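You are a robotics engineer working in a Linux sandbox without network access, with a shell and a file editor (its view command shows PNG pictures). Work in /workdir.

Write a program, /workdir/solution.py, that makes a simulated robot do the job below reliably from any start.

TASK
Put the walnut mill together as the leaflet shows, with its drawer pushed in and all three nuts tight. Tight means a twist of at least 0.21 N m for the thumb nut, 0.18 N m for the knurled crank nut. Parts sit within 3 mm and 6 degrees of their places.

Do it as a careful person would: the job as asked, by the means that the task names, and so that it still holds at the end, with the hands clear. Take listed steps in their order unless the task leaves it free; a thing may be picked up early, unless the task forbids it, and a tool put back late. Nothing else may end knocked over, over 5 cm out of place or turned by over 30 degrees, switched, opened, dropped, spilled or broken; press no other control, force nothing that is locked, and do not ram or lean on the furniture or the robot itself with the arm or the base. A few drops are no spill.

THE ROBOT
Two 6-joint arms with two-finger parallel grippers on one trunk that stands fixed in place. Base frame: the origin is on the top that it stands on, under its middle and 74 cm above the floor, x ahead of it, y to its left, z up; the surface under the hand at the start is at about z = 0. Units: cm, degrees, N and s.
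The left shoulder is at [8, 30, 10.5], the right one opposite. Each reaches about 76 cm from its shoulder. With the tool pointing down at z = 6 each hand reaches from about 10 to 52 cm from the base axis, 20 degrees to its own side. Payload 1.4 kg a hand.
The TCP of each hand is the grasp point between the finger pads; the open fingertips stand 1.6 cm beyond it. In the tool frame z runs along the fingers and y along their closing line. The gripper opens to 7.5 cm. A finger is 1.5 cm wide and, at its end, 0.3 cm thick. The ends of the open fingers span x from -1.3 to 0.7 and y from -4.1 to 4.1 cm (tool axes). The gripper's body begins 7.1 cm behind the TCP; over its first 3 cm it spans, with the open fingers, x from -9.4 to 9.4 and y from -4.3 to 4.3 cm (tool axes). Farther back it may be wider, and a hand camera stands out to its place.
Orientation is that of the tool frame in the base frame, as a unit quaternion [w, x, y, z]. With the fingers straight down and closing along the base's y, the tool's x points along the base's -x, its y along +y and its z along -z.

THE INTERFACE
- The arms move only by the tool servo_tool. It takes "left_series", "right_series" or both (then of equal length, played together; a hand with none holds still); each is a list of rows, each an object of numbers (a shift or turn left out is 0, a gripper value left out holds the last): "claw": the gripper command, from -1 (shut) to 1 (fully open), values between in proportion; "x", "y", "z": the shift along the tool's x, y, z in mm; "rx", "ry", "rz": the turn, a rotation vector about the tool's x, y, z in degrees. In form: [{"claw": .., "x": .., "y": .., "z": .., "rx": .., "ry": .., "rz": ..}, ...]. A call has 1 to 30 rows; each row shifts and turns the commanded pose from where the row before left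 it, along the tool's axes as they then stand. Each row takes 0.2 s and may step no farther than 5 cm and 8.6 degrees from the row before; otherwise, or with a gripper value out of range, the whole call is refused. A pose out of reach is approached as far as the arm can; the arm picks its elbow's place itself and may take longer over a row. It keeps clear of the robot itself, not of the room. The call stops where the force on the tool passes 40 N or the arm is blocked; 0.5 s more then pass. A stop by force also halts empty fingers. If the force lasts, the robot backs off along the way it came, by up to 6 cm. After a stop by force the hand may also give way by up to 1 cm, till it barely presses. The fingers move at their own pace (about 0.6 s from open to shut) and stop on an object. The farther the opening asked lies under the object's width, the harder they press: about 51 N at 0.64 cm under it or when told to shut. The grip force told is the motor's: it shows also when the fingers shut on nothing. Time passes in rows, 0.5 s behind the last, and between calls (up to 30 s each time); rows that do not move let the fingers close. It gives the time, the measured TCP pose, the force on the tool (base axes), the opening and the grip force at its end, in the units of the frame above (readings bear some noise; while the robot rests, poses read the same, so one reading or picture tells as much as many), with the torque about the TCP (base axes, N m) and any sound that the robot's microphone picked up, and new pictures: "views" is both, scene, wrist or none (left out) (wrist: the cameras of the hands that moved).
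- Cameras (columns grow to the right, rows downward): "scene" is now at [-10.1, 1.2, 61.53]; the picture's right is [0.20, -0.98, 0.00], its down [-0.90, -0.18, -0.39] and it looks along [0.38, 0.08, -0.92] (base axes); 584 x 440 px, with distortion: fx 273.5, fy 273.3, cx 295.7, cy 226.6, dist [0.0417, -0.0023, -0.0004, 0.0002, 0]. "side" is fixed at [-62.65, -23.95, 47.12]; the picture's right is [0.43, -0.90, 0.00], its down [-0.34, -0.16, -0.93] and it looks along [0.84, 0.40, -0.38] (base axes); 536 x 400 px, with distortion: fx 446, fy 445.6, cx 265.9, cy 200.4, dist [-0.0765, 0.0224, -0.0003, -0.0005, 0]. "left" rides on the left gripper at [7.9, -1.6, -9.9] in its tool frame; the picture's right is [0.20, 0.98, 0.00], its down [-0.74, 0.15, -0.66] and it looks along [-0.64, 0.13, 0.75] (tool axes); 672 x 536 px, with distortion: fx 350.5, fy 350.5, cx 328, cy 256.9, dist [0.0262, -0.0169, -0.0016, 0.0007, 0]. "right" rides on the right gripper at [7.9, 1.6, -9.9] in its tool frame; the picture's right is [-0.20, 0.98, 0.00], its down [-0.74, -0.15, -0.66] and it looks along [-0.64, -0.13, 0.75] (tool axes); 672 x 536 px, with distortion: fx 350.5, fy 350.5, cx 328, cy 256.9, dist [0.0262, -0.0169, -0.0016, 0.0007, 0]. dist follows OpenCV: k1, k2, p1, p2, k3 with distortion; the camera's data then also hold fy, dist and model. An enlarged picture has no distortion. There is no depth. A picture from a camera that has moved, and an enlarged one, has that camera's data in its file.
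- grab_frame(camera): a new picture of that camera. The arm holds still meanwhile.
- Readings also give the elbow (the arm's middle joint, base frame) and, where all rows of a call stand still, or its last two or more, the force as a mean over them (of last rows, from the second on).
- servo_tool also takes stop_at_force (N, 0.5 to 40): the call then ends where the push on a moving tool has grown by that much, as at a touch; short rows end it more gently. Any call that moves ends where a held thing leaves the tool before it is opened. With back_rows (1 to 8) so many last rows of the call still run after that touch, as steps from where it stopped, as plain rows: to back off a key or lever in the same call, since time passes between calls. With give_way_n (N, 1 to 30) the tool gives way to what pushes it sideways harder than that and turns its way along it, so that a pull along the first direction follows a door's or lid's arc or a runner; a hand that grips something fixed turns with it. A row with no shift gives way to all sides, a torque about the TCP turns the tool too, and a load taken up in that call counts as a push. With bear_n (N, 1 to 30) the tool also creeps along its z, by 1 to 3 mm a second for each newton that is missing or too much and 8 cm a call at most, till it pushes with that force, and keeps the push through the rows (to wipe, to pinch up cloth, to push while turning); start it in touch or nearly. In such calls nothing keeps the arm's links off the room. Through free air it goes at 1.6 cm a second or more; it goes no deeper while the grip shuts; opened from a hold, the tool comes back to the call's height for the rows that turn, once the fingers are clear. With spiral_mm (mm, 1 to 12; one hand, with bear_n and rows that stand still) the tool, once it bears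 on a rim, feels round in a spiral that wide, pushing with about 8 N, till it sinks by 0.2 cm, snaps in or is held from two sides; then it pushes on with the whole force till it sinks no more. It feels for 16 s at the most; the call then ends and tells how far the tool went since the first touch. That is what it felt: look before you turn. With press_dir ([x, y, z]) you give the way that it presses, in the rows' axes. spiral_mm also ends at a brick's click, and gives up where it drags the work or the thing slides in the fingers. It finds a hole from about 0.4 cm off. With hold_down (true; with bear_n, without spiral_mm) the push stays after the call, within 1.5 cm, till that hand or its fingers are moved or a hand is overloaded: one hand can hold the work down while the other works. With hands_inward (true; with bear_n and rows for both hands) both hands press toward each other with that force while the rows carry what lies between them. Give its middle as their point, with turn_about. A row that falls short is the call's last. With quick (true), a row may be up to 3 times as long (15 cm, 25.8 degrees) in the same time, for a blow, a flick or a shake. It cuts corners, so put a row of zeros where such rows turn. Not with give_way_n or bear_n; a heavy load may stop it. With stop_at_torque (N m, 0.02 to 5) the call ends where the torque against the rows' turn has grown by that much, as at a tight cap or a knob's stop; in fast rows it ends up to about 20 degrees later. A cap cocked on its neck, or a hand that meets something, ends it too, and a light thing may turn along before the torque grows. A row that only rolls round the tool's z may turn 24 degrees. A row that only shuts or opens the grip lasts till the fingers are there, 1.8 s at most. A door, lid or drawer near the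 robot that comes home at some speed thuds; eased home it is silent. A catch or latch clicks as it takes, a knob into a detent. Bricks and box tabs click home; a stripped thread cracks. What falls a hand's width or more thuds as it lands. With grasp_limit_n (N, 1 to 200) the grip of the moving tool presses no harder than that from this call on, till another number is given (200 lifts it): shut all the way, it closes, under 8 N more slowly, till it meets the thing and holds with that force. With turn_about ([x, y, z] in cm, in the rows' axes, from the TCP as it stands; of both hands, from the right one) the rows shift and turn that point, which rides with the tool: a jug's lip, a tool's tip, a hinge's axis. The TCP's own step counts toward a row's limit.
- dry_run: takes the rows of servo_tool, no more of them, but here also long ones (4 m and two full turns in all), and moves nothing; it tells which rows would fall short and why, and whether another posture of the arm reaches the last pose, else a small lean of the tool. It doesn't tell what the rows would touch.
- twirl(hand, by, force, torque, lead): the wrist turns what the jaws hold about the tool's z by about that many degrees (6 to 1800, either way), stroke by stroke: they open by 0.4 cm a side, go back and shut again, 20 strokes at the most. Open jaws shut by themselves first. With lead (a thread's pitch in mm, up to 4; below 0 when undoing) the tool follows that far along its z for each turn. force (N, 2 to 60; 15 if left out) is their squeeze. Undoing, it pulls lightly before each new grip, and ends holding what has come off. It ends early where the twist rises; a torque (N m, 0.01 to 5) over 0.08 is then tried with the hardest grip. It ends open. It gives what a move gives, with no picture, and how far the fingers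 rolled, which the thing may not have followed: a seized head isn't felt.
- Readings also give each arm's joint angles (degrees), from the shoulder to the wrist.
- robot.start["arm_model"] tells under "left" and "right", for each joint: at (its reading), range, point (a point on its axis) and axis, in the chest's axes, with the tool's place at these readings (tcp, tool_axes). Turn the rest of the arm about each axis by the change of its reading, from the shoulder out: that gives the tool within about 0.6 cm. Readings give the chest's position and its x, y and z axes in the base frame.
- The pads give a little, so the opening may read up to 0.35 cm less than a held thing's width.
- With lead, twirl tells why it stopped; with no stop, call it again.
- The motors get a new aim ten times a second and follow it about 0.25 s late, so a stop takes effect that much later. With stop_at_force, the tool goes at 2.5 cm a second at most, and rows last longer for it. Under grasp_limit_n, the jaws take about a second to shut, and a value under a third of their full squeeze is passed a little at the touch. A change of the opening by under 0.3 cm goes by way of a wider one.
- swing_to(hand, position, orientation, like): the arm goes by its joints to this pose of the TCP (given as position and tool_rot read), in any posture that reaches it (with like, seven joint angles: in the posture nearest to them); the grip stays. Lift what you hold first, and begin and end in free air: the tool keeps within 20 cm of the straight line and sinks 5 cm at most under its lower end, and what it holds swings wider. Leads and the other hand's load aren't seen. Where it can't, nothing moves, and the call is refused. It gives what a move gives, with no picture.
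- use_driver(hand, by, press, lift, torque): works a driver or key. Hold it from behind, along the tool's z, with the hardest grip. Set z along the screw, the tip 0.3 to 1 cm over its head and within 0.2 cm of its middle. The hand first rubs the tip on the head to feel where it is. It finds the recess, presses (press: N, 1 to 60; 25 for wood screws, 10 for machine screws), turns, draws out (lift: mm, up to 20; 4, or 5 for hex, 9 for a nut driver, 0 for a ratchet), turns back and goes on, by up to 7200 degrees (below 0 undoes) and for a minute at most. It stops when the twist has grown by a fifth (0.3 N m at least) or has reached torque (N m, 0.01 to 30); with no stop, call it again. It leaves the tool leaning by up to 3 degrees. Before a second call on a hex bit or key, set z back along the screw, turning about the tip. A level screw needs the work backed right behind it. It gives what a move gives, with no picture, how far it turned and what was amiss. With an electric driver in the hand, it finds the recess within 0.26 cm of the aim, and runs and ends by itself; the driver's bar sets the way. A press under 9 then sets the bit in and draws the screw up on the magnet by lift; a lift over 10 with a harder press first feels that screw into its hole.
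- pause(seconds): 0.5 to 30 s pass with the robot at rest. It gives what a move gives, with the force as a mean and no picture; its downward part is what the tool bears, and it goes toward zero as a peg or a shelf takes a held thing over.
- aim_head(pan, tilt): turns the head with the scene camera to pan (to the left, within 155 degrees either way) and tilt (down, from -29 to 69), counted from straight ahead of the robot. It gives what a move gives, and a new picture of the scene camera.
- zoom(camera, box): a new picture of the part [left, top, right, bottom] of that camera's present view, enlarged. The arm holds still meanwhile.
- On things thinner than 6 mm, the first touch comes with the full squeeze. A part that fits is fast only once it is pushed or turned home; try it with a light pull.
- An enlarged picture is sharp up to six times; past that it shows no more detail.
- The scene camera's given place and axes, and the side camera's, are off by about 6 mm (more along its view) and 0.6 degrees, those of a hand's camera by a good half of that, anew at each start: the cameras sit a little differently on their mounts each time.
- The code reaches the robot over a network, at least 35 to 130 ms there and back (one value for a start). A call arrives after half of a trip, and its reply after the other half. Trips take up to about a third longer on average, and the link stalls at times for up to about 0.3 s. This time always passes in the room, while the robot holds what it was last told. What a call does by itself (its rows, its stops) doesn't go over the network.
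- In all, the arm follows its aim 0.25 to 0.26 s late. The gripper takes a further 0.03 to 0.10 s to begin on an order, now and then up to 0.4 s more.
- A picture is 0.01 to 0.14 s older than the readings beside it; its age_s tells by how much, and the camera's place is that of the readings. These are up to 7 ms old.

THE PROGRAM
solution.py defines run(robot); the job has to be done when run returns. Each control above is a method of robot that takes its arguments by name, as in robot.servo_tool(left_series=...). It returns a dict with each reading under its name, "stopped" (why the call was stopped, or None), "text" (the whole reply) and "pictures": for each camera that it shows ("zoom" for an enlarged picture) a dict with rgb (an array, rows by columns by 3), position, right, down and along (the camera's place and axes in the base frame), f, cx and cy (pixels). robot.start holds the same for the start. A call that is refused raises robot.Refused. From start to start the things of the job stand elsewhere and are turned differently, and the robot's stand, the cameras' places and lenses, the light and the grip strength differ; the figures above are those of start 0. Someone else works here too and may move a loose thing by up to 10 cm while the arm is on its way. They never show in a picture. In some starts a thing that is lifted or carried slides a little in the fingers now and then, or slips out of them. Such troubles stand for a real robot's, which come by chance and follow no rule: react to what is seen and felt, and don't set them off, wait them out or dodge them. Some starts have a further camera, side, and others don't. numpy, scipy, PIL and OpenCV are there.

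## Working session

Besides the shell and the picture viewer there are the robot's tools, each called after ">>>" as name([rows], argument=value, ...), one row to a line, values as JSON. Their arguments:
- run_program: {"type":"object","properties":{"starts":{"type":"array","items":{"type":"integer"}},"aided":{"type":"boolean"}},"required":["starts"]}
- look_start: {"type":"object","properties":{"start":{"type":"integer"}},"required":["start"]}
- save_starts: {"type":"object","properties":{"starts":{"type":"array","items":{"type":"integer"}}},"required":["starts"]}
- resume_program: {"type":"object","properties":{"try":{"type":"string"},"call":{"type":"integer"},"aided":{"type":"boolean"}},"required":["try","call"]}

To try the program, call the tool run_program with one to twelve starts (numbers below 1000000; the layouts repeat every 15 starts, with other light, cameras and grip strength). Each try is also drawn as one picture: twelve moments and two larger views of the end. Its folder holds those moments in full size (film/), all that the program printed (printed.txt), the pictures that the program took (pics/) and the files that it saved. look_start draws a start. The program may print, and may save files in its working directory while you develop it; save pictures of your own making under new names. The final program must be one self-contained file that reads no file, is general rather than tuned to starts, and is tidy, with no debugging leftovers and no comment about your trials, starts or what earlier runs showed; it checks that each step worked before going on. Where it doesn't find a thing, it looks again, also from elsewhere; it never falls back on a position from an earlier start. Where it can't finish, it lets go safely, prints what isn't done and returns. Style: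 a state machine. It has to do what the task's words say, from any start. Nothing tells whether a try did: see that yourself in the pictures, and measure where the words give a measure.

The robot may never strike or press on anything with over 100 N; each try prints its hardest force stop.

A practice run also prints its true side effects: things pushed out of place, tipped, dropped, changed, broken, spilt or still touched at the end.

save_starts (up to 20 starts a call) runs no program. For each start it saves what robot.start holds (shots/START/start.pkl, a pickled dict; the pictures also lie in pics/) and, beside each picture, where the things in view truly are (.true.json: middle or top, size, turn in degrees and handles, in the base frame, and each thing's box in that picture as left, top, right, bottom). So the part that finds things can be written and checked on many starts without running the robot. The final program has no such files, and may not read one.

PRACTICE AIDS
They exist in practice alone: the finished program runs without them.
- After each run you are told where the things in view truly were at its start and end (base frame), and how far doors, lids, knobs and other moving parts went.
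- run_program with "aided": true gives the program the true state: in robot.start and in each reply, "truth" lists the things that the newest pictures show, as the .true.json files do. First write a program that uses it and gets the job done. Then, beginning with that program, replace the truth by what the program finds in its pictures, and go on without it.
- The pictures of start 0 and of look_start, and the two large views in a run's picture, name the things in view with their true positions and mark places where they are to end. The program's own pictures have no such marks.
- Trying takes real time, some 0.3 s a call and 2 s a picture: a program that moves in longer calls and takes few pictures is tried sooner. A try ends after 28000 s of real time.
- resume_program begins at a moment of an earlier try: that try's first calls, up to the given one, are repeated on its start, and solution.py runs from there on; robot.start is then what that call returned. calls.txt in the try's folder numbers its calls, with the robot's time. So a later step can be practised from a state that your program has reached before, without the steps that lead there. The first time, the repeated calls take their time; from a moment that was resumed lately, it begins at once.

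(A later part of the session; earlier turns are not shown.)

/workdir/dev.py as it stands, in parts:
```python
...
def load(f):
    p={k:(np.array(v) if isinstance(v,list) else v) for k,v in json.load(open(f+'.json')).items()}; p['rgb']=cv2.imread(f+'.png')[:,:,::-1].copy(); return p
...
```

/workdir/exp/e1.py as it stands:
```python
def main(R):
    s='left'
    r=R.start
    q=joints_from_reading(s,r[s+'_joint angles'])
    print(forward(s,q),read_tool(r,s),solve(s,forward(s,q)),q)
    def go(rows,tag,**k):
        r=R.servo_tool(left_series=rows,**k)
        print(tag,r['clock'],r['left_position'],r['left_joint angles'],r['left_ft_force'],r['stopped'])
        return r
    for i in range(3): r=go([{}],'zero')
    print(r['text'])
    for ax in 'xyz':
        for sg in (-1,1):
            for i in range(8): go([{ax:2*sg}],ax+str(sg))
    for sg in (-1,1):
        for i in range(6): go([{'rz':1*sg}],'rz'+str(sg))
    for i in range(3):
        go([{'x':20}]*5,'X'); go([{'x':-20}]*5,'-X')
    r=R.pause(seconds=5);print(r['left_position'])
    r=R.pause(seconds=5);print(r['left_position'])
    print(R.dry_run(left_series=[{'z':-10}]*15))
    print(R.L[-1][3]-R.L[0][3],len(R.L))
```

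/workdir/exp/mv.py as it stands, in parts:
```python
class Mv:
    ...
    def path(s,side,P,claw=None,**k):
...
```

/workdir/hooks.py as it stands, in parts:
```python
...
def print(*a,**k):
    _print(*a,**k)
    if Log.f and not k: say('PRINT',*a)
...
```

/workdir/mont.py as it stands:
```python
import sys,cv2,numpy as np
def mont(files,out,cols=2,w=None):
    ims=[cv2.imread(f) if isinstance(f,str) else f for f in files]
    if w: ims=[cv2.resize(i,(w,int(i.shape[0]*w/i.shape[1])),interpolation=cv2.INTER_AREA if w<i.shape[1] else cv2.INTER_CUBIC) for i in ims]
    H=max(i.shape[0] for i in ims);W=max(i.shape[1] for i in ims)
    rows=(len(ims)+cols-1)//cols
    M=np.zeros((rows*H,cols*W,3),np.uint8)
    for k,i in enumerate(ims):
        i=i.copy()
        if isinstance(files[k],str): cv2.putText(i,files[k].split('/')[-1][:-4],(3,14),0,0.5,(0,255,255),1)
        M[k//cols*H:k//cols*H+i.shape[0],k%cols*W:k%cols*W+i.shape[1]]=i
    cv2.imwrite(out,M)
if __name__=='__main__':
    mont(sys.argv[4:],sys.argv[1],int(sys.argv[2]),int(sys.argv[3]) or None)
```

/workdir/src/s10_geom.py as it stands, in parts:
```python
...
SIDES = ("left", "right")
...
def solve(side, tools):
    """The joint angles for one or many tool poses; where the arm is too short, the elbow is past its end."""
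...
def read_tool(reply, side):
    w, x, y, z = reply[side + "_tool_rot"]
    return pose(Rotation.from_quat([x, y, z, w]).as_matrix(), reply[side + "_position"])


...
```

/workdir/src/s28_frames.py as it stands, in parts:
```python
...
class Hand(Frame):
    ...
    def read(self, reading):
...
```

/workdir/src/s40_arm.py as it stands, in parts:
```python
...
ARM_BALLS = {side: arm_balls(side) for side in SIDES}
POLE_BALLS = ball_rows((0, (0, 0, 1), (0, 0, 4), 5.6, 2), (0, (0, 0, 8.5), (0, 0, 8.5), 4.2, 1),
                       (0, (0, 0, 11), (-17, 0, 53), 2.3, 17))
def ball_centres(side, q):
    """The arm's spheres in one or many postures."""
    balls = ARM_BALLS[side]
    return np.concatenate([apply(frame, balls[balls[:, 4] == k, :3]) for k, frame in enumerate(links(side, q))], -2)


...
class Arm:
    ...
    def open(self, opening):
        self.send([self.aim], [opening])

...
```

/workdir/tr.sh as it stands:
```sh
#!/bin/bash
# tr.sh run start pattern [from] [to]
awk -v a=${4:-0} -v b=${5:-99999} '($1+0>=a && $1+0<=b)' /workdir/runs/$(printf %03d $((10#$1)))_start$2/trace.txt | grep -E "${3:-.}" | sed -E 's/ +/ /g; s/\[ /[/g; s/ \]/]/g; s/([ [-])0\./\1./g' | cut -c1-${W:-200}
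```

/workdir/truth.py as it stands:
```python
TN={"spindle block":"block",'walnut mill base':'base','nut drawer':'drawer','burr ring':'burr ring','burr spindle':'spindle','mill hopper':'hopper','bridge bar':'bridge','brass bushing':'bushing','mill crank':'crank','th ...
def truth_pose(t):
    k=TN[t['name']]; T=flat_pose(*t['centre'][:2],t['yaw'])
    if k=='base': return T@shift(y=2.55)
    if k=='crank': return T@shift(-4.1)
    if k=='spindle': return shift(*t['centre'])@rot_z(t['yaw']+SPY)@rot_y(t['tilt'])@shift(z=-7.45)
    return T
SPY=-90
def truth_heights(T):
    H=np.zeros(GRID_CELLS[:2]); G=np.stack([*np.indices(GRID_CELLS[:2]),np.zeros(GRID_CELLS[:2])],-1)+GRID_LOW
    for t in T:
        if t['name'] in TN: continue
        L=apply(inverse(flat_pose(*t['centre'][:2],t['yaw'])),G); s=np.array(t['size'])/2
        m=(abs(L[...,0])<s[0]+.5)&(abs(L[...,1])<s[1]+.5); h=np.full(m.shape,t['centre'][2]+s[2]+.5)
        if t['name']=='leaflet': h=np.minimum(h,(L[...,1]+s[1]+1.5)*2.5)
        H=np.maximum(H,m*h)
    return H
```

View /workdir/start0/pics/000_scene.png

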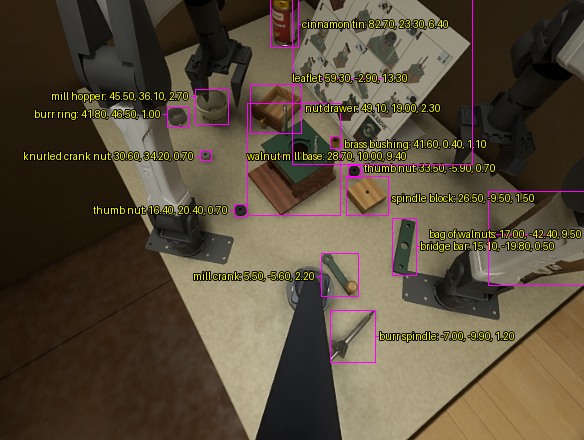

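View /tmp/m.png

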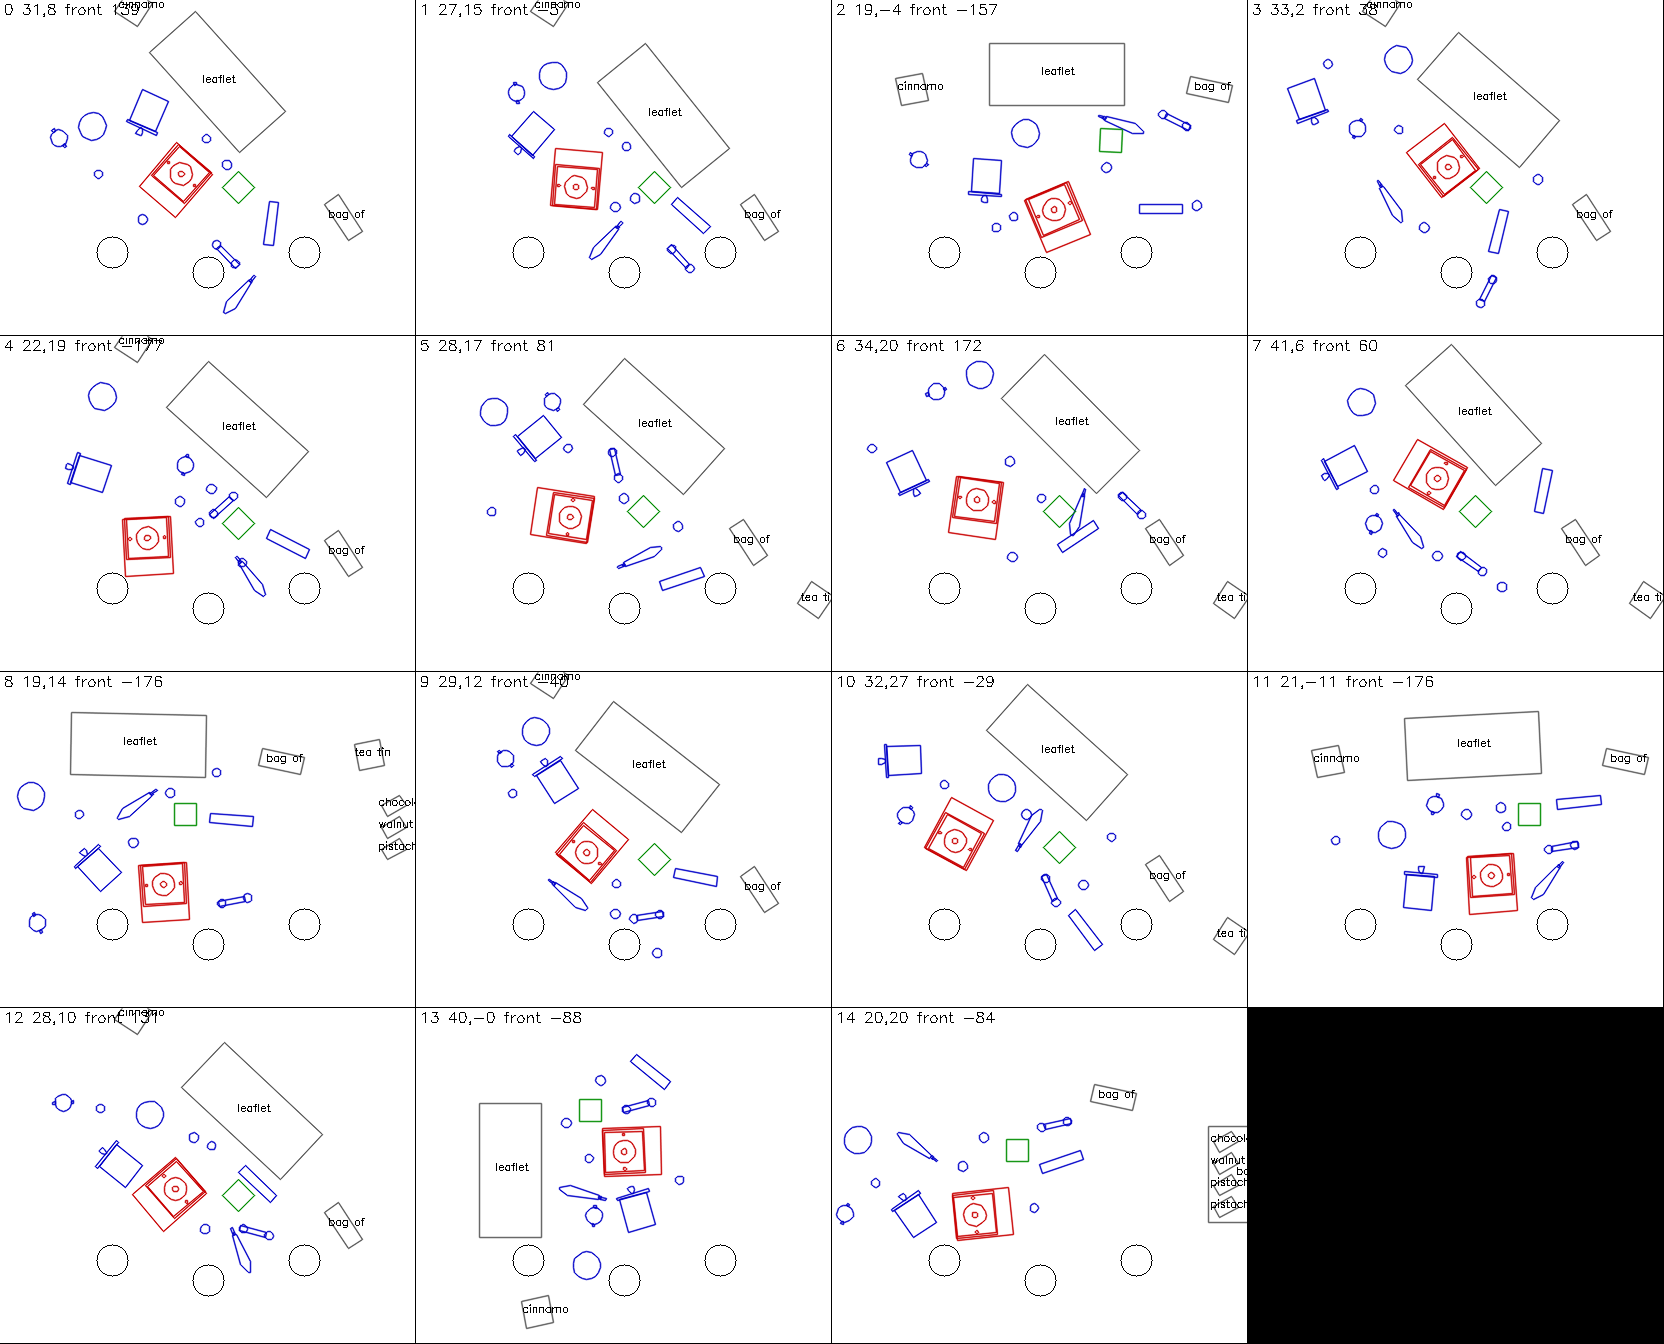

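```bash
cd /workdir && ./tr.sh 17 7 'STATE' | cut -c1-110; ./tr.sh 17 7 'press<pass_gate|press<insert|STATE insert' | sed -E 's/ pad \[[^]]*\]//; s/ w [0-9.]+ F \[[^]]*\] Tz [-0-9.]+//; s/ rot.*//' | awk 'NR<=110'
```

```text
0 STATE prepare drawer t=0 cpu=1 
9 STATE survey drawer t=9 cpu=1 
13 STATE choose drawer t=18 cpu=2 
13 STATE fetch drawer t=18 cpu=2 drawer left cost 1.4 final True w 1.15 pad [1.5 -4.03 3.3] q [14. 16. 105. 45
30 STATE insert drawer t=40 cpu=4 
53 STATE choose drawer t=89 cpu=9 
53 STATE slide drawer t=89 cpu=9 
71 STATE advance drawer t=119 cpu=10 
71 STATE choose burr ring t=119 cpu=10 
71 STATE fetch burr ring t=121 cpu=12 burr ring left cost 6.2 final True w 5.2 pad [-. . 1.8] q [-18. -11. 136
85 STATE insert burr ring t=145 cpu=14 
122 STATE choose burr ring t=213 cpu=21 
122 STATE advance burr ring t=213 cpu=21 
122 STATE choose spindle t=213 cpu=21 
122 STATE fetch spindle t=216 cpu=24 spindle left cost 5.8 final True w 1.2 pad [-. . 10.2] q [-15. 15. 118. 5
139 STATE insert spindle t=241 cpu=27 
292 STATE choose spindle t=543 cpu=39 
292 STATE advance spindle t=543 cpu=39 
292 STATE choose hopper t=543 cpu=39 
292 STATE fetch hopper t=544 cpu=40 hopper left cost 2.8 final True w .3 pad [-3.18 2.67 4.95] q [-4. 36. 85. 
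306 STATE insert hopper t=572 cpu=41 
345 STATE choose hopper t=656 cpu=47 
345 STATE advance hopper t=656 cpu=47 
345 STATE choose bridge t=656 cpu=47 
345 STATE fetch bridge t=657 cpu=48 bridge right cost 8.8 final False w 3.0 pad [-. . .95] q [6. 3. 126. 32. 6
358 STATE set_down bridge t=690 cpu=49 
372 STATE choose bridge t=731 cpu=52 
372 STATE fetch bridge t=731 cpu=52 bridge left cost 2.2 final True w 3.0 pad [. . .95] q [-27. -15. 145. 33. 
386 STATE insert bridge t=765 cpu=54 
422 STATE choose bridge t=848 cpu=62 
422 STATE advance bridge t=848 cpu=62 
422 STATE choose bushing t=848 cpu=62 
422 STATE fetch bushing t=851 cpu=64 bushing left cost .7 final True w 2.6 pad [. -. 1.98] q [-11. -8. 140. 14
439 STATE insert bushing t=882 cpu=66 
485 STATE choose bushing t=971 cpu=75 
485 STATE advance bushing t=971 cpu=75 
485 STATE choose thumb nut t=971 cpu=75 
485 STATE fetch thumb nut t=977 cpu=81 thumb nut left cost .8 final True w 2.96 pad [-. -. 1.1] q [-76. -17. 1
502 STATE insert thumb nut t=1004 cpu=82 
528 STATE choose thumb nut t=1054 cpu=88 
528 STATE screw thumb nut t=1054 cpu=88 
631 STATE advance thumb nut t=1503 cpu=93 
631 STATE choose thumb nut t=1503 cpu=93 
631 STATE fetch thumb nut t=1505 cpu=95 thumb nut left cost 2.2 final True w 2.96 pad [. -. 1.1] q [-81. 36. 8
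640 STATE recover thumb nut t=1523 cpu=96 
643 STATE survey thumb nut t=1528 cpu=96 
646 STATE choose thumb nut t=1535 cpu=96 
646 STATE fetch thumb nut t=1537 cpu=98 thumb nut left cost 2.2 final True w 2.96 pad [. . 1.1] q [-81. 36. 83
655 STATE recover thumb nut t=1557 cpu=99 
657 STATE survey thumb nut t=1560 cpu=99 
660 STATE choose thumb nut t=1569 cpu=99 
660 STATE fetch thumb nut t=1571 cpu=101 thumb nut left cost 2.2 final True w 2.96 pad [. . 1.1] q [-81. 36. 8
670 STATE recover thumb nut t=1590 cpu=102 
30 STATE insert drawer t=40 cpu=4 
47 press<pass_gate l 6 lag [.02 -.1 -.13] off [4.95 8.47 .14]
48 press<insert l 17 lag [-.01 -.13 .4] off [3.24 5.49 .07]
85 STATE insert burr ring t=145 cpu=14 
108 press<pass_gate l 6 lag [.03 -.02 .57] off [.04 -.04 .81]
109 press<pass_gate l 4 lag [.03 .08 .3] off [.04 .06 1.39]
115 press<pass_gate l 5 lag [.02 . .02] off [-.01 .03 .27]
116 press<insert l 4 lag [-.02 .01 .61] off [-.02 .01 .02]
139 STATE insert spindle t=241 cpu=27 
152 press<pass_gate l 9 lag [.1 -.05 -.12] off [.07 -.11 4.52]
166 press<pass_gate l 6 lag [-.06 -.02 .34] off [-.13 -.01 1.79]
167 press<pass_gate l 5 lag [-.05 -.14 .59] off [-.05 -.19 1.39]
175 press<pass_gate l 6 lag [.08 .07 .53] off [.15 -.06 1.18]
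176 press<pass_gate l 4 lag [-.01 .15 -.14] off [-.01 .1 1.36]
179 press<pass_gate l 6 lag [.09 . .64] off [.14 -.09 1.29]
180 press<pass_gate l 4 lag [.03 .04 -.2] off [. .04 1.3]
186 press<pass_gate l 5 lag [.04 .09 .43] off [.12 .02 1.08]
187 press<pass_gate l 5 lag [.11 -.05 1.07] off [.29 -.24 1.07]
188 press<pass_gate l 6 lag [.1 -.04 -.19] off [.13 -.06 1.31]
191 press<pass_gate l 6 lag [.03 -.01 .61] off [.08 -.08 1.26]
192 press<pass_gate l 4 lag [-.02 -.09 -.03] off [-.02 -.12 1.47]
196 press<pass_gate l 6 lag [.02 .01 .56] off [.09 -.09 1.21]
197 press<pass_gate l 4 lag [.02 -.03 -.14] off [.01 -.03 1.36]
211 press<pass_gate l 7 lag [.14 -.01 .5] off [.21 -.09 1.15]
212 press<pass_gate l 4 lag [.13 -.03 -.29] off [.15 -.03 1.21]
217 press<pass_gate l 6 lag [-.12 -.02 .55] off [-.05 -.07 1.2]
218 press<pass_gate l 4 lag [-.09 -.02 -.08] off [-.06 -.03 1.42]
224 press<pass_gate l 7 lag [.05 . .39] off [.09 -.01 1.04]
225 press<pass_gate l 5 lag [.07 -.15 .99] off [.26 -.28 .99]
226 press<pass_gate l 6 lag [.12 -.09 -.35] off [.12 -.02 1.15]
232 press<pass_gate l 7 lag [-.01 .01 .54] off [. .03 1.2]
233 press<pass_gate l 4 lag [.02 -.02 -.13] off [-.01 .05 1.37]
239 press<pass_gate l 6 lag [.03 .05 .58] off [-.03 .07 1.23]
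240 press<pass_gate l 4 lag [.04 -.02 -.08] off [-.05 .05 1.42]
258 press<pass_gate l 6 lag [.07 -.17 .43] off [.18 -.14 1.08]
259 press<pass_gate l 5 lag [.2 -.15 1.1] off [.48 -.25 1.1]
260 press<pass_gate l 6 lag [.02 -.06 -.14] off [.06 .03 1.36]
263 press<pass_gate l 6 lag [.1 .04 .46] off [.24 .07 1.12]
264 press<pass_gate l 4 lag [.03 -.04 -.22] off [.12 .07 1.28]
270 press<pass_gate l 6 lag [-.01 -.02 .59] off [.14 . 1.25]
271 press<pass_gate l 4 lag [-.04 -.06 -.18] off [.02 .04 1.32]
277 press<pass_gate l 6 lag [-.09 -.03 .73] off [-.12 -.12 1.38]
278 press<pass_gate l 4 lag [-.06 -.07 -.09] off [-.2 -.04 1.41]
284 press<pass_gate l 6 lag [-.02 -.04 .35] off [-.06 -.01 1.]
285 press<pass_gate l 5 lag [.04 -.05 .17] off [-.03 -.01 .17]
286 press<insert l 4 lag [.05 .03 .53] off [.12 . -.07]
306 STATE insert hopper t=572 cpu=41 
323 press<pass_gate l 6 lag [-.04 .14 .08] off [-.05 .15 10.44]
338 press<pass_gate l 4 lag [-.05 .02 .15] off [-.13 .04 .79]
339 press<insert l 6 lag [.05 .02 .66] off [-.01 .02 .04]
386 STATE insert bridge t=765 cpu=54 
403 press<pass_gate l 6 lag [.04 .03 .12] off [.13 .04 5.07]
408 press<pass_gate l 6 lag [.11 -.07 .07] off [.18 -.08 3.42]
414 press<pass_gate l 6 lag [-.03 .09 .04] off [-.03 .09 2.3]
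415 press<insert l 12 lag [. -.01 1.33] off [.02 -.04 .72]
416 press<insert l 9 lag [-.02 -.03 2.13] off [-. -.09 .71]
439 STATE insert bushing t=882 cpu=66 
456 press<pass_gate l 6 lag [. -.02 -.02] off [.04 -.01 4.94]
461 press<pass_gate l 6 lag [.14 -.02 .08] off [.21 -.02 3.44]
467 press<pass_gate l 6 lag [.07 -.02 .13] off [.12 -.01 2.79]
478 press<pass_gate l 6 lag [.03 .09 .04] off [.01 .11 .49]
479 press<insert l 5 lag [.19 -.02 .69] off [.18 -.02 .09]
502 STATE insert thumb nut t=1004 cpu=82 
521 press<pass_gate l 6 lag [.03 .01 -.] off [.03 .01 1.25]
522 press<insert l 5 lag [.02 .03 .62] off [.03 .01 .77]
```

```bash
cd /workdir && grep -h '!!' runs/01[4-7]*/trace.txt | sed -E 's/^[0-9]+ +//' | sed -E 's/[-0-9.]+/N/g' | sort | uniq -c | sort -rn | cut -c1-260 | head -20; grep -l dry_run exp/* runs/*/calls.txt; ./tr.sh 17 7 . 632 641 | cut -c1-260; cat > /tmp/t.py <<'E'
exec(open('/workdir/dev.py').read())
rows=[]
for f in glob.glob('runs/01[2-7]_start*/log.pkl'):
    for e in pickle.load(open(f,'rb')):
        r=e[3] if isinstance(e[3],dict) else e[2]
        if 'left_position' not in r: continue
        for side in SIDES:
            if side+'_series' not in e[2]: continue
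            q=solve(side,read_tool(r,side)); c=ball_centres(side,q); B=ARM_BALLS[side]
            d=np.hypot(c[:,0],c[:,1])-B[:,3]; k=d.argmin(); dp=(cdist(c,POLE_BALLS[:,:3])-POLE_BALLS[:,3]-B[:,3:4])
            rows.append((d[k],side,int(B[k,4]),c[k].round(1),round(dp.min(),1),"body" in r['text'],f[5:16],e[0]))
rows.sort(key=lambda r:r[0])
for r in rows[:25]: print(*r)
E
python3 /tmp/t.py
```

```text
      7 !! the right forearm leant on something, up to N N
      3 !! left hand out of reach, approached as far as the arm can: row N (row N: the arm would meet the robot's body; short by N cm and N degrees)
      2 !! stopped in row N (left hand): the torque grew by the amount asked; the commanded pose is now the measured one
      1 !! stopped in row N (left hand): the held thing left the tool; the commanded pose is now the measured one
exp/e1.py
runs/005_start11/calls.txt
632 move<travel l 27 pad [8.05 -13.49 7.39] lag [-.12 .45 .56] w 5.58 F [.1 2.6 -.7] Tz .0 
633 move<travel l 3 pad [8. -13.49 7.37] lag [-.17 .45 .54] w 5.58 F [.3 2.2 -.7] Tz .01 
636 LOOK True 1 thumb n=0.76 .5/0.9/0.9 dhand [.02 -.04 .09] dlocal [.01 -.02 . . . .01] true-est [.23 .17 .] tilt 0/0.0
637 move<reach l 6 pad [6.95 -14.55 3.02] lag [.05 -.17 .23] w 5.58 F [1.6 -6.1 1.5] Tz .02 
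639 LOOK True 4 thumb n=0.54 .0/0.8 dhand [-.15 .01 -.06] dlocal [-.04 .06 . . . -.06] true-est [.28 .22 .] tilt 0/0.0
640 !! left hand out of reach, approached as far as the arm can: row 2 (row 2: the arm would meet the robot's body; short by .9 cm and .0 degrees)
640 move<reach l 3 pad [6.65 -14.48 2.16] lag [. . .] w 5.58 F [. 1.3 1.1] Tz -.01 
640 PRINT fetch: the fingers met something beside the thumb nut
640 STATE recover thumb nut t=1523 cpu=96 
641 relax<let_go l 4 pad [6.63 -14.4 2.05] lag [-.03 .07 -.11] w 7.07 F [.2 1.5 .2] Tz -.02 
-0.039488723181198004 right 6 [ 1.3  0.8 39.6] 7.9 False 017_start11 25
2.864339570784205 right 3 [ 0.8 -6.5 22.6] 2.3 False 017_start11 41
2.956176154858219 right 3 [-1.  -6.6 22.7] 1.4 False 017_start11 32
2.9577023794768147 right 3 [-0.4 -6.6 22.6] 1.8 False 017_start11 40
3.0068900031897643 right 3 [-0.7 -6.7 22.8] 1.7 False 017_start11 36
3.2822090939038535 right 2 [ 7.2 -4.9 35.1] 8.8 False 017_start0/ 51
3.370153455621944 right 2 [ 7.7 -4.2 34.2] 8.7 False 017_start0/ 55
3.636933806876301 left 2 [ 6.9 -0.  35.8] 7.9 False 014_start3/ 166
3.659385345028051 right 2 [ 8.3 -3.7 33.6] 8.9 False 017_start0/ 61
3.681921891080611 right 2 [ 8.3 -3.7 33.6] 8.9 False 017_start0/ 59
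3.7515995122390073 right 2 [ 8.3 -3.8 33.6] 9.0 False 017_start0/ 63
3.7567118898063114 right 2 [ 8.3 -3.8 33.7] 9.0 False 017_start0/ 62
3.7676169776619233 right 2 [ 8.4 -3.7 33.6] 9.0 False 017_start0/ 60
3.817694127389384 right 2 [ 8.4 -3.9 33.8] 9.1 False 017_start0/ 58
3.8902883473119436 right 3 [-3.4 -6.8 25.1] 1.1 False 017_start11 26
4.1526285498554 left 2 [ 7.4  0.2 35.7] 7.4 False 017_start3/ 251
4.25831181973805 left 2 [ 7.5 -1.  33.1] 6.6 False 014_start3/ 170
4.281089774862382 left 2 [ 7.5  6.1 35. ] 5.8 False 014_start3/ 174
4.322822050951483 left 2 [ 7.5  6.2 35. ] 5.8 False 014_start3/ 173
4.336320869508688 left 6 [ 5.4  2.5 16.8] 3.7 False 017_start3/ 36
4.476685457467568 left 6 [ 5.5  2.5 16.6] 3.8 False 017_start3/ 37
4.477276016881749 left 6 [ 5.6  2.4 16.7] 3.8 False 017_start3/ 38
4.544286391118668 left 6 [ 5.6  2.5 18. ] 4.4 False 017_start3/ 33
4.572610295291387 left 2 [ 8.   6.  34.8] 6.0 False 017_start3/ 261
4.575613689288336 right 3 [ 5.5 -6.2 22.1] 4.8 False 017_start11 42
```

```bash
cd /workdir && cat > /tmp/t.py <<'E'
exec(open('/workdir/dev.py').read())
L=pickle.load(open('runs/017_start7/log.pkl','rb'))
for e in L:
    if 'body' in e[3].get('text',''):
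        r=e[3]; q=solve('left',read_tool(r,'left')); c=ball_centres('left',q); B=ARM_BALLS['left']; print(q, r['left_position'],solve('right',read_tool(r,'right')))
        dp=(cdist(c,POLE_BALLS[:,:3])-POLE_BALLS[:,3]-B[:,3:4]).min(1)
        c2=ball_centres('right',solve('right',read_tool(r,'right'))); d2=(cdist(c,c2)-B[:,3]-B[:,3:4]).min(1)
        for k in np.argsort(dp)[:3]: print(' pole',B[k,4],c[k],dp[k])
        for k in np.argsort(d2)[:3]: print(' other',B[k,4],c[k],d2[k])
L=pickle.load(open('runs/005_start11/log.pkl','rb')) if os.path.exists('runs/005_start11/log.pkl') else []
for e in L:
    if 'dry_run' in str(e[:2]): print(e[2] if 'text' in e[2] else e[3]); break
E
python3 /tmp/t.py; grep -n -i -A3 dry exp/e1.py | head -20; head -c 1500 runs/005_start11/printed.txt
```

```text
[-80.96  34.32  81.27  55.04  34.89  77.58] [7.07, -14.85, 3.79] [-14.37 -30.83 100.15  56.7    5.99   5.12]
 pole 6.0 [  5.83 -10.45  13.55] 7.183182221160989
 pole 6.0 [ 7.91 -9.78 11.97] 7.24975958993595
 pole 6.0 [  3.74 -11.11  15.13] 7.668846120607965
 other 6.0 [  6.5  -19.04  15.45] 5.394987628898875
 other 6.0 [  8.59 -18.37  13.87] 5.8895476703229175
 other 6.0 [ 10.67 -17.71  12.28] 6.628813782337195
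[-81.03  34.38  81.14  55.08  34.88  77.51] [7.03, -14.89, 3.81] [-14.38 -30.84 100.12  56.73   5.99   5.11]
 pole 6.0 [  5.79 -10.49  13.57] 7.205316746756603
 pole 6.0 [ 7.87 -9.82 11.99] 7.260946808332358
 pole 6.0 [  3.7  -11.15  15.15] 7.700673903063075
 other 6.0 [  6.46 -19.08  15.47] 5.352550339671334
 other 6.0 [  8.55 -18.41  13.89] 5.852094404542667
 other 6.0 [ 10.63 -17.75  12.3 ] 6.582680370337014
[-81.18  34.08  81.39  54.69  34.7   77.  ] [6.96, -14.92, 3.91] [-14.42 -30.83 100.12  56.72   5.96   5.09]
 pole 6.0 [  5.67 -10.5   13.66] 7.201150822966339
 pole 6.0 [ 7.76 -9.83 12.08] 7.222810557233219
 pole 6.0 [  3.59 -11.17  15.24] 7.729458623073272
 other 6.0 [  6.39 -19.08  15.58] 5.34615486876692
 other 6.0 [  8.47 -18.41  14.  ] 5.87344733334942
 other 6.0 [ 10.56 -17.74  12.42] 6.584833379855411
{'stopped': None, 'text': 'left hand would fall short: row 4, 5, 6, 7, 8, 9, 10, 11, 12, 13, 14, 15 (row 4: joint 4 at its end (1 is at the shoulder); short by 0.9 cm and 0.0 degrees; no clear posture reaches the last pose from here; it does with the tool turned by [0.0, -30.0, 0.0] degrees about the base axes)', 'left hand would fall short': 'row 4, 5, 6, 7, 8, 9, 10, 11, 12, 13, 14, 15 (row 4: joint 4 at its end (1 is at the shoulder); short by 0.9 cm and 0.0 degrees; no clear posture reaches the last pose from here; it does with the tool turned by [0.0, -30.0, 0.0] degrees about the base axes)'}
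21:    print(R.dry_run(left_series=[{'z':-10}]*15))
22-    print(R.L[-1][3]-R.L[0][3],len(R.L))
[[-1.   -0.   -0.04 39.21]
 [-0.    1.   -0.   29.65]
 [ 0.04 -0.   -1.   11.39]
 [ 0.    0.    0.    1.  ]] [[-1.   -0.   -0.04 39.23]
 [-0.    1.   -0.01 29.66]
 [ 0.04 -0.01 -1.   11.43]
 [ 0.    0.    0.    1.  ]] [-0.4 25.6 76.1 80.7  0.3 -0.4] [-0.4 25.6 76.1 80.7  0.3 -0.4]
zero 0.8 [39.23, 29.64, 11.43] [0.4, 25.6, 0.0, 76.1, 80.7, 89.7, 0.4] [-0.2, 1.3, -0.1] None
zero 1.6 [39.23, 29.64, 11.43] [0.4, 25.6, 0.0, 76.1, 80.7, 89.7, 0.4] [0.2, 0.1, -0.1] None
zero 2.4 [39.23, 29.64, 11.43] [0.4, 25.6, 0.0, 76.1, 80.7, 89.7, 0.4] [0.0, 0.4, -0.4] None
clock: 2.4
left_position: [39.23, 29.64, 11.43]
left_tool_rot: [-0.02, -0.001, 1.0, -0.003]
left_ft_force: [0.0, 0.4, -0.4]
left_mean force: [0.09, -0.44, 0.05]
left_torque: [0.01, -0.02, 0.02]
left_gripper_width: 7.49
left_finger_force: 0.1
left_joint angles: [0.4, 25.6, 0.0, 76.1, 80.7, 89.7, 0.4]
left_elbow: [19.41, 29.89, 34.3]
right_position: [39.82, -29.7, 11.9]
right_tool_rot: [-0.017, 0.002, 1.0, 0.002]
right_ft_force: [-0.3, 0.1, -0.2]
right_mean force: [-0.23, -0.06, 0.18]
right_torque: [-0.03, 0.02, 0.02]
right_gripper_width: 7.49
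right_finger_force: 0.1
right_joint angles: [0.3, 26.6, 0.0, 73.4, 81.9, 89.8, 0.5]
right_elbow: [19.79, -29.89, 34.1]
left joints allow a turn about the tool's z of: [120.0, -120.0]
chest position: [0.01, 0.0, 10.49]
chest axes: [[1.0, 0.0, 0.0], [0.0, 1.0, 0.0], [0.0, 0.0, 1.0]]
head pan, tilt: [-1.1, 57.7]
x-1 3.2 [39.38, 29.63, 11.48] [0.4, 25.7, 0.0, 75.6, 80.8, 89.7, 0.4] [-4.4, 0.
```

```bash
cd /workdir && cp -r src bak/src_c && cat keep/c6.py | head -60; ./tr.sh 17 7 'LOOK' | grep -E 'true-est' | sed -E 's/dhand.*true-est/te/' | awk '{print}' | cut -c1-90 | sed -n '1,90p' | grep -E 'bridge|bushing|thumb|hopper' | head -40
```

```text
exec(open('/workdir/dev.py').read())
def make(z0,z1,z2,z3,px,py,py2,bx,by,by2,ro,ri,nw,rh,zb,rb,rbi,post,zt,zc,rt,pr,fx,fy0,fy1):
    return Shape(
    box(fx, (fy0, fy1), (0, z0)),
    box(bx, (-by2,by), (z0, z1), cuts=[box(4.6, (-7, 5), (z0-.01, 6.0)), rod(2.1, 5, z1+.1)]),
    box(px, (-py2,py), (z1, z2), cuts=[rod(rh, z1, z2)]),
    rod(ro, z2, z3, cuts=[rod(ri, z2, z3), box(nw, 4, (z2, z3+.001))]),
    rod(rb, 6.2, zb, cuts=[rod(rbi, 6.4, zb)]),
    *[Lathe((pr, z2), (pr, zc), (rt, zt), at=shift(x)) for x in (post,-post)])
par=dict(z0=1.5,z1=9.25,z2=9.8,z3=10.6,px=6.87,py=6.45,py2=6.45,bx=6.2,by=6,by2=6,ro=3.5,ri=2.69,nw=.47,rh=2,zb=7.8,rb=.88,rbi=.45,post=5.38,zt=18.8,zc=18.65,rt=.28,pr=.4,fx=7.5,fy0=-11.5,fy1=6.4)
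fits=[];bodies=[]
for f in ['3/look/0013','3/look/0034','3/look/0046','3/look/0059','3/look/0074','3/look/0078','3/look/0090','3/look/0109','7/look/0013','7/look/0031','7/look/0046','7/look/0017']:
    s,pics,needed,a,k=undump(f'runs/012_start{f}.pkl')
    s.scene.loosen(.3,.3); s.mill.loosen_flat(.1,.3); s.mill.shape=make(**par)
    for arm in s.arms.values(): arm.hand.shake(.2,.4)
    ring=s.part('burr ring')
    if ring.parent is s.mill: ring.put(s.mill,s.mill.world@flat_pose(0,0,yaw_of(ring.local),9.8)).loosen_flat(.1,1)
    elif ring.parent is s.table: ring.loosen_flat(.2,1)
    else: ring.loosen(.1,1)
    F=Fit([(p,b) for p in pics for b in (s.mill,ring,s.part('block'))],s.occluders).search()
    fits.append(F); bodies.append(s.mill)
calibrate(make,par,fits,bodies,iters=3,width=3,fixed=('z2',))
calibrate(make,par,fits,bodies,iters=3,fixed=('z2',))
for F,b in zip(fits,bodies): print(F.support(b),[x.body.within(b)[:3,3] for x in F.sights if x.body.shape is RING][:1],b.place)
mont([draw(P,F.sights,1.1) for F in (fits[2],fits[10],fits[7]) for P in list(dict.fromkeys(p for p,_ in F.pairs))[1:3]][:6],'/tmp/m.jpg',3)
297 LOOK True 1 hopper=0.85 base=0.72 .8/0.8/0.9 te [-.19 -.04 .] tilt 0/0.0
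300 LOOK True 1 hopper=0.86 base=0.77 .8/0.9 te [-.17 -.02 .] tilt 0/0.0
306 LOOK True 1 hopper=0.72 base=0.79 .8/0.7 te [-.28 -.13 .16] tilt 2/3.6
313 LOOK True 1 hopper=0.74 base=0.74 .9/0.6/0.7/0.7 te [-.29 .02 -.03] tilt 1/1.0
318 LOOK True 1 hopper=0.74 base=0.68 .8/0.8/0.7/0.7 te [-.28 .02 -.02] tilt 1/0.8
322 LOOK True 1 hopper=0.78 base=0.71 .8/0.8/0.7 te [-.2 .03 -.02] tilt 1/0.2
328 LOOK True 1 hopper=0.79 base=0.76 .8/0.8/0.8/0.7 te [-.14 .05 -.01] tilt 1/1.3
332 LOOK True 1 hopper=0.91 base=0.76 .9/0.9/0.9 te [-.2 .03 -.03] tilt 1/0.7
345 LOOK True 1 hopper=0.79 base=0.80 .8/0.8/0.7/0.8 te [-.17 .04 -.02] tilt 0/0.1
350 LOOK True 1 bridge=0.93 .8/0.9/1.0 te [-.06 .35 .] tilt 0/0.0
353 LOOK True 1 bridge=0.89 .7/0.9 te [-.06 .35 .] tilt 0/0.0
358 LOOK True 1 bridge=0.94 1.0/0.9 te [-.01 .3 -.14] tilt 1/1.5
362 LOOK True 1 bridge=0.85 base=0.65 .8/0.9 te [-.01 .04 .04] tilt 1/1.6
365 LOOK True 1 bridge=0.80 base=0.64 .7/0.9 te [.02 .02 .01] tilt 1/0.6
372 LOOK True 1 bridge=0.91 base=0.76 .9/0.9/0.9 te [.08 -.04 .] tilt 0/0.0
378 LOOK True 1 bridge=0.88 base=0.70 .8/0.9/0.9 te [.06 -.05 .] tilt 0/0.0
381 LOOK True 1 bridge=0.90 base=0.81 .8/0.9 te [.05 -.06 .] tilt 0/0.0
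386 LOOK True 1 bridge=0.86 base=0.75 .8/0.9 te [.06 -.05 -.08] tilt 1/2.1
393 LOOK True 4 bridge=0.00 .0/0.0/0.0/0.0 te [-.11 -.01 -.15] tilt 0/0.1
398 LOOK True 1 bridge=0.93 base=0.75 .9/0.9/0.9/0.9 te [-.16 -.03 -.15] tilt 1/0.7
402 LOOK True 1 bridge=0.91 base=0.78 .9/0.9/0.9 te [-.13 -.02 -.11] tilt 1/0.1
407 LOOK True 1 bridge=0.89 base=0.83 .9/0.9/0.9 te [-.17 .05 -.08] tilt 1/0.1
412 LOOK True 1 bridge=0.91 base=0.80 .9/0.9/0.9 te [-.16 .07 -.11] tilt 1/0.2
422 LOOK True 4 bridge=0.85 .7/0.9/0.9/0.8 te [-.23 .12 -.01] tilt 0/0.1
427 LOOK True 1 bushing=0.85 base=0.89 .9/0.8/0.8 te [-.02 -.08 .05] tilt 0/0.0
430 LOOK True 1 bushing=0.78 base=0.89 .8/0.8 te [-.04 -.08 .05] tilt 0/0.0
439 LOOK True 1 bushing=0.74 base=0.92 .7/0.7 te [-.19 -.13 .02] tilt 1/0.7
446 LOOK True 4 bushing=0.71 .6/0.7/0.6/0.8 te [-.18 .09 -.04] tilt 0/0.6
451 LOOK True 1 bushing=0.72 base=0.84 .7/0.7/0.6/0.8 te [-.21 .03 -.04] tilt 2/0.6
455 LOOK True 1 bushing=0.71 base=0.84 .7/0.7/0.6 te [-.24 .02 .02] tilt 1/0.3
460 LOOK True 1 bushing=0.75 base=0.84 .8/0.8/0.7 te [-.2 .07 -.04] tilt 1/0.1
465 LOOK True 1 bushing=0.71 base=0.83 .7/0.8/0.6 te [-.16 .11 .03] tilt 1/0.3
472 LOOK True 1 bushing=0.82 base=0.80 .9/0.8/0.7/0.8 te [-.23 .07 -.05] tilt 1/0.4
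476 LOOK True 1 bushing=0.76 base=0.80 .8/0.8/0.7 te [-.18 .07 .02] tilt 1/0.3
485 LOOK True 1 bushing=0.83 base=0.76 .8/0.8/0.8/0.8 te [-.15 .12 .07] tilt 0/0.5
490 LOOK True 4 thumb n=0.68 .6/0.7/0.6 te [.07 .13 .] tilt 0/0.0
493 LOOK True 1 thumb n=0.74 base=0.79 .0/0.7 te [.06 .14 .] tilt 0/0.0
502 LOOK True 1 thumb n=0.82 base=0.69 .0/0.8 te [-.06 .14 .01] tilt 0/0.2
509 LOOK True 1 thumb n=0.73 base=0.79 .9/0.5/0.8/0.6 te [-.13 .05 -.07] tilt 0/0.6
514 LOOK True 1 thumb n=0.75 base=0.80 .6/0.6/0.8/0.7 te [-.06 .02 -.05] tilt 1/0.8
```

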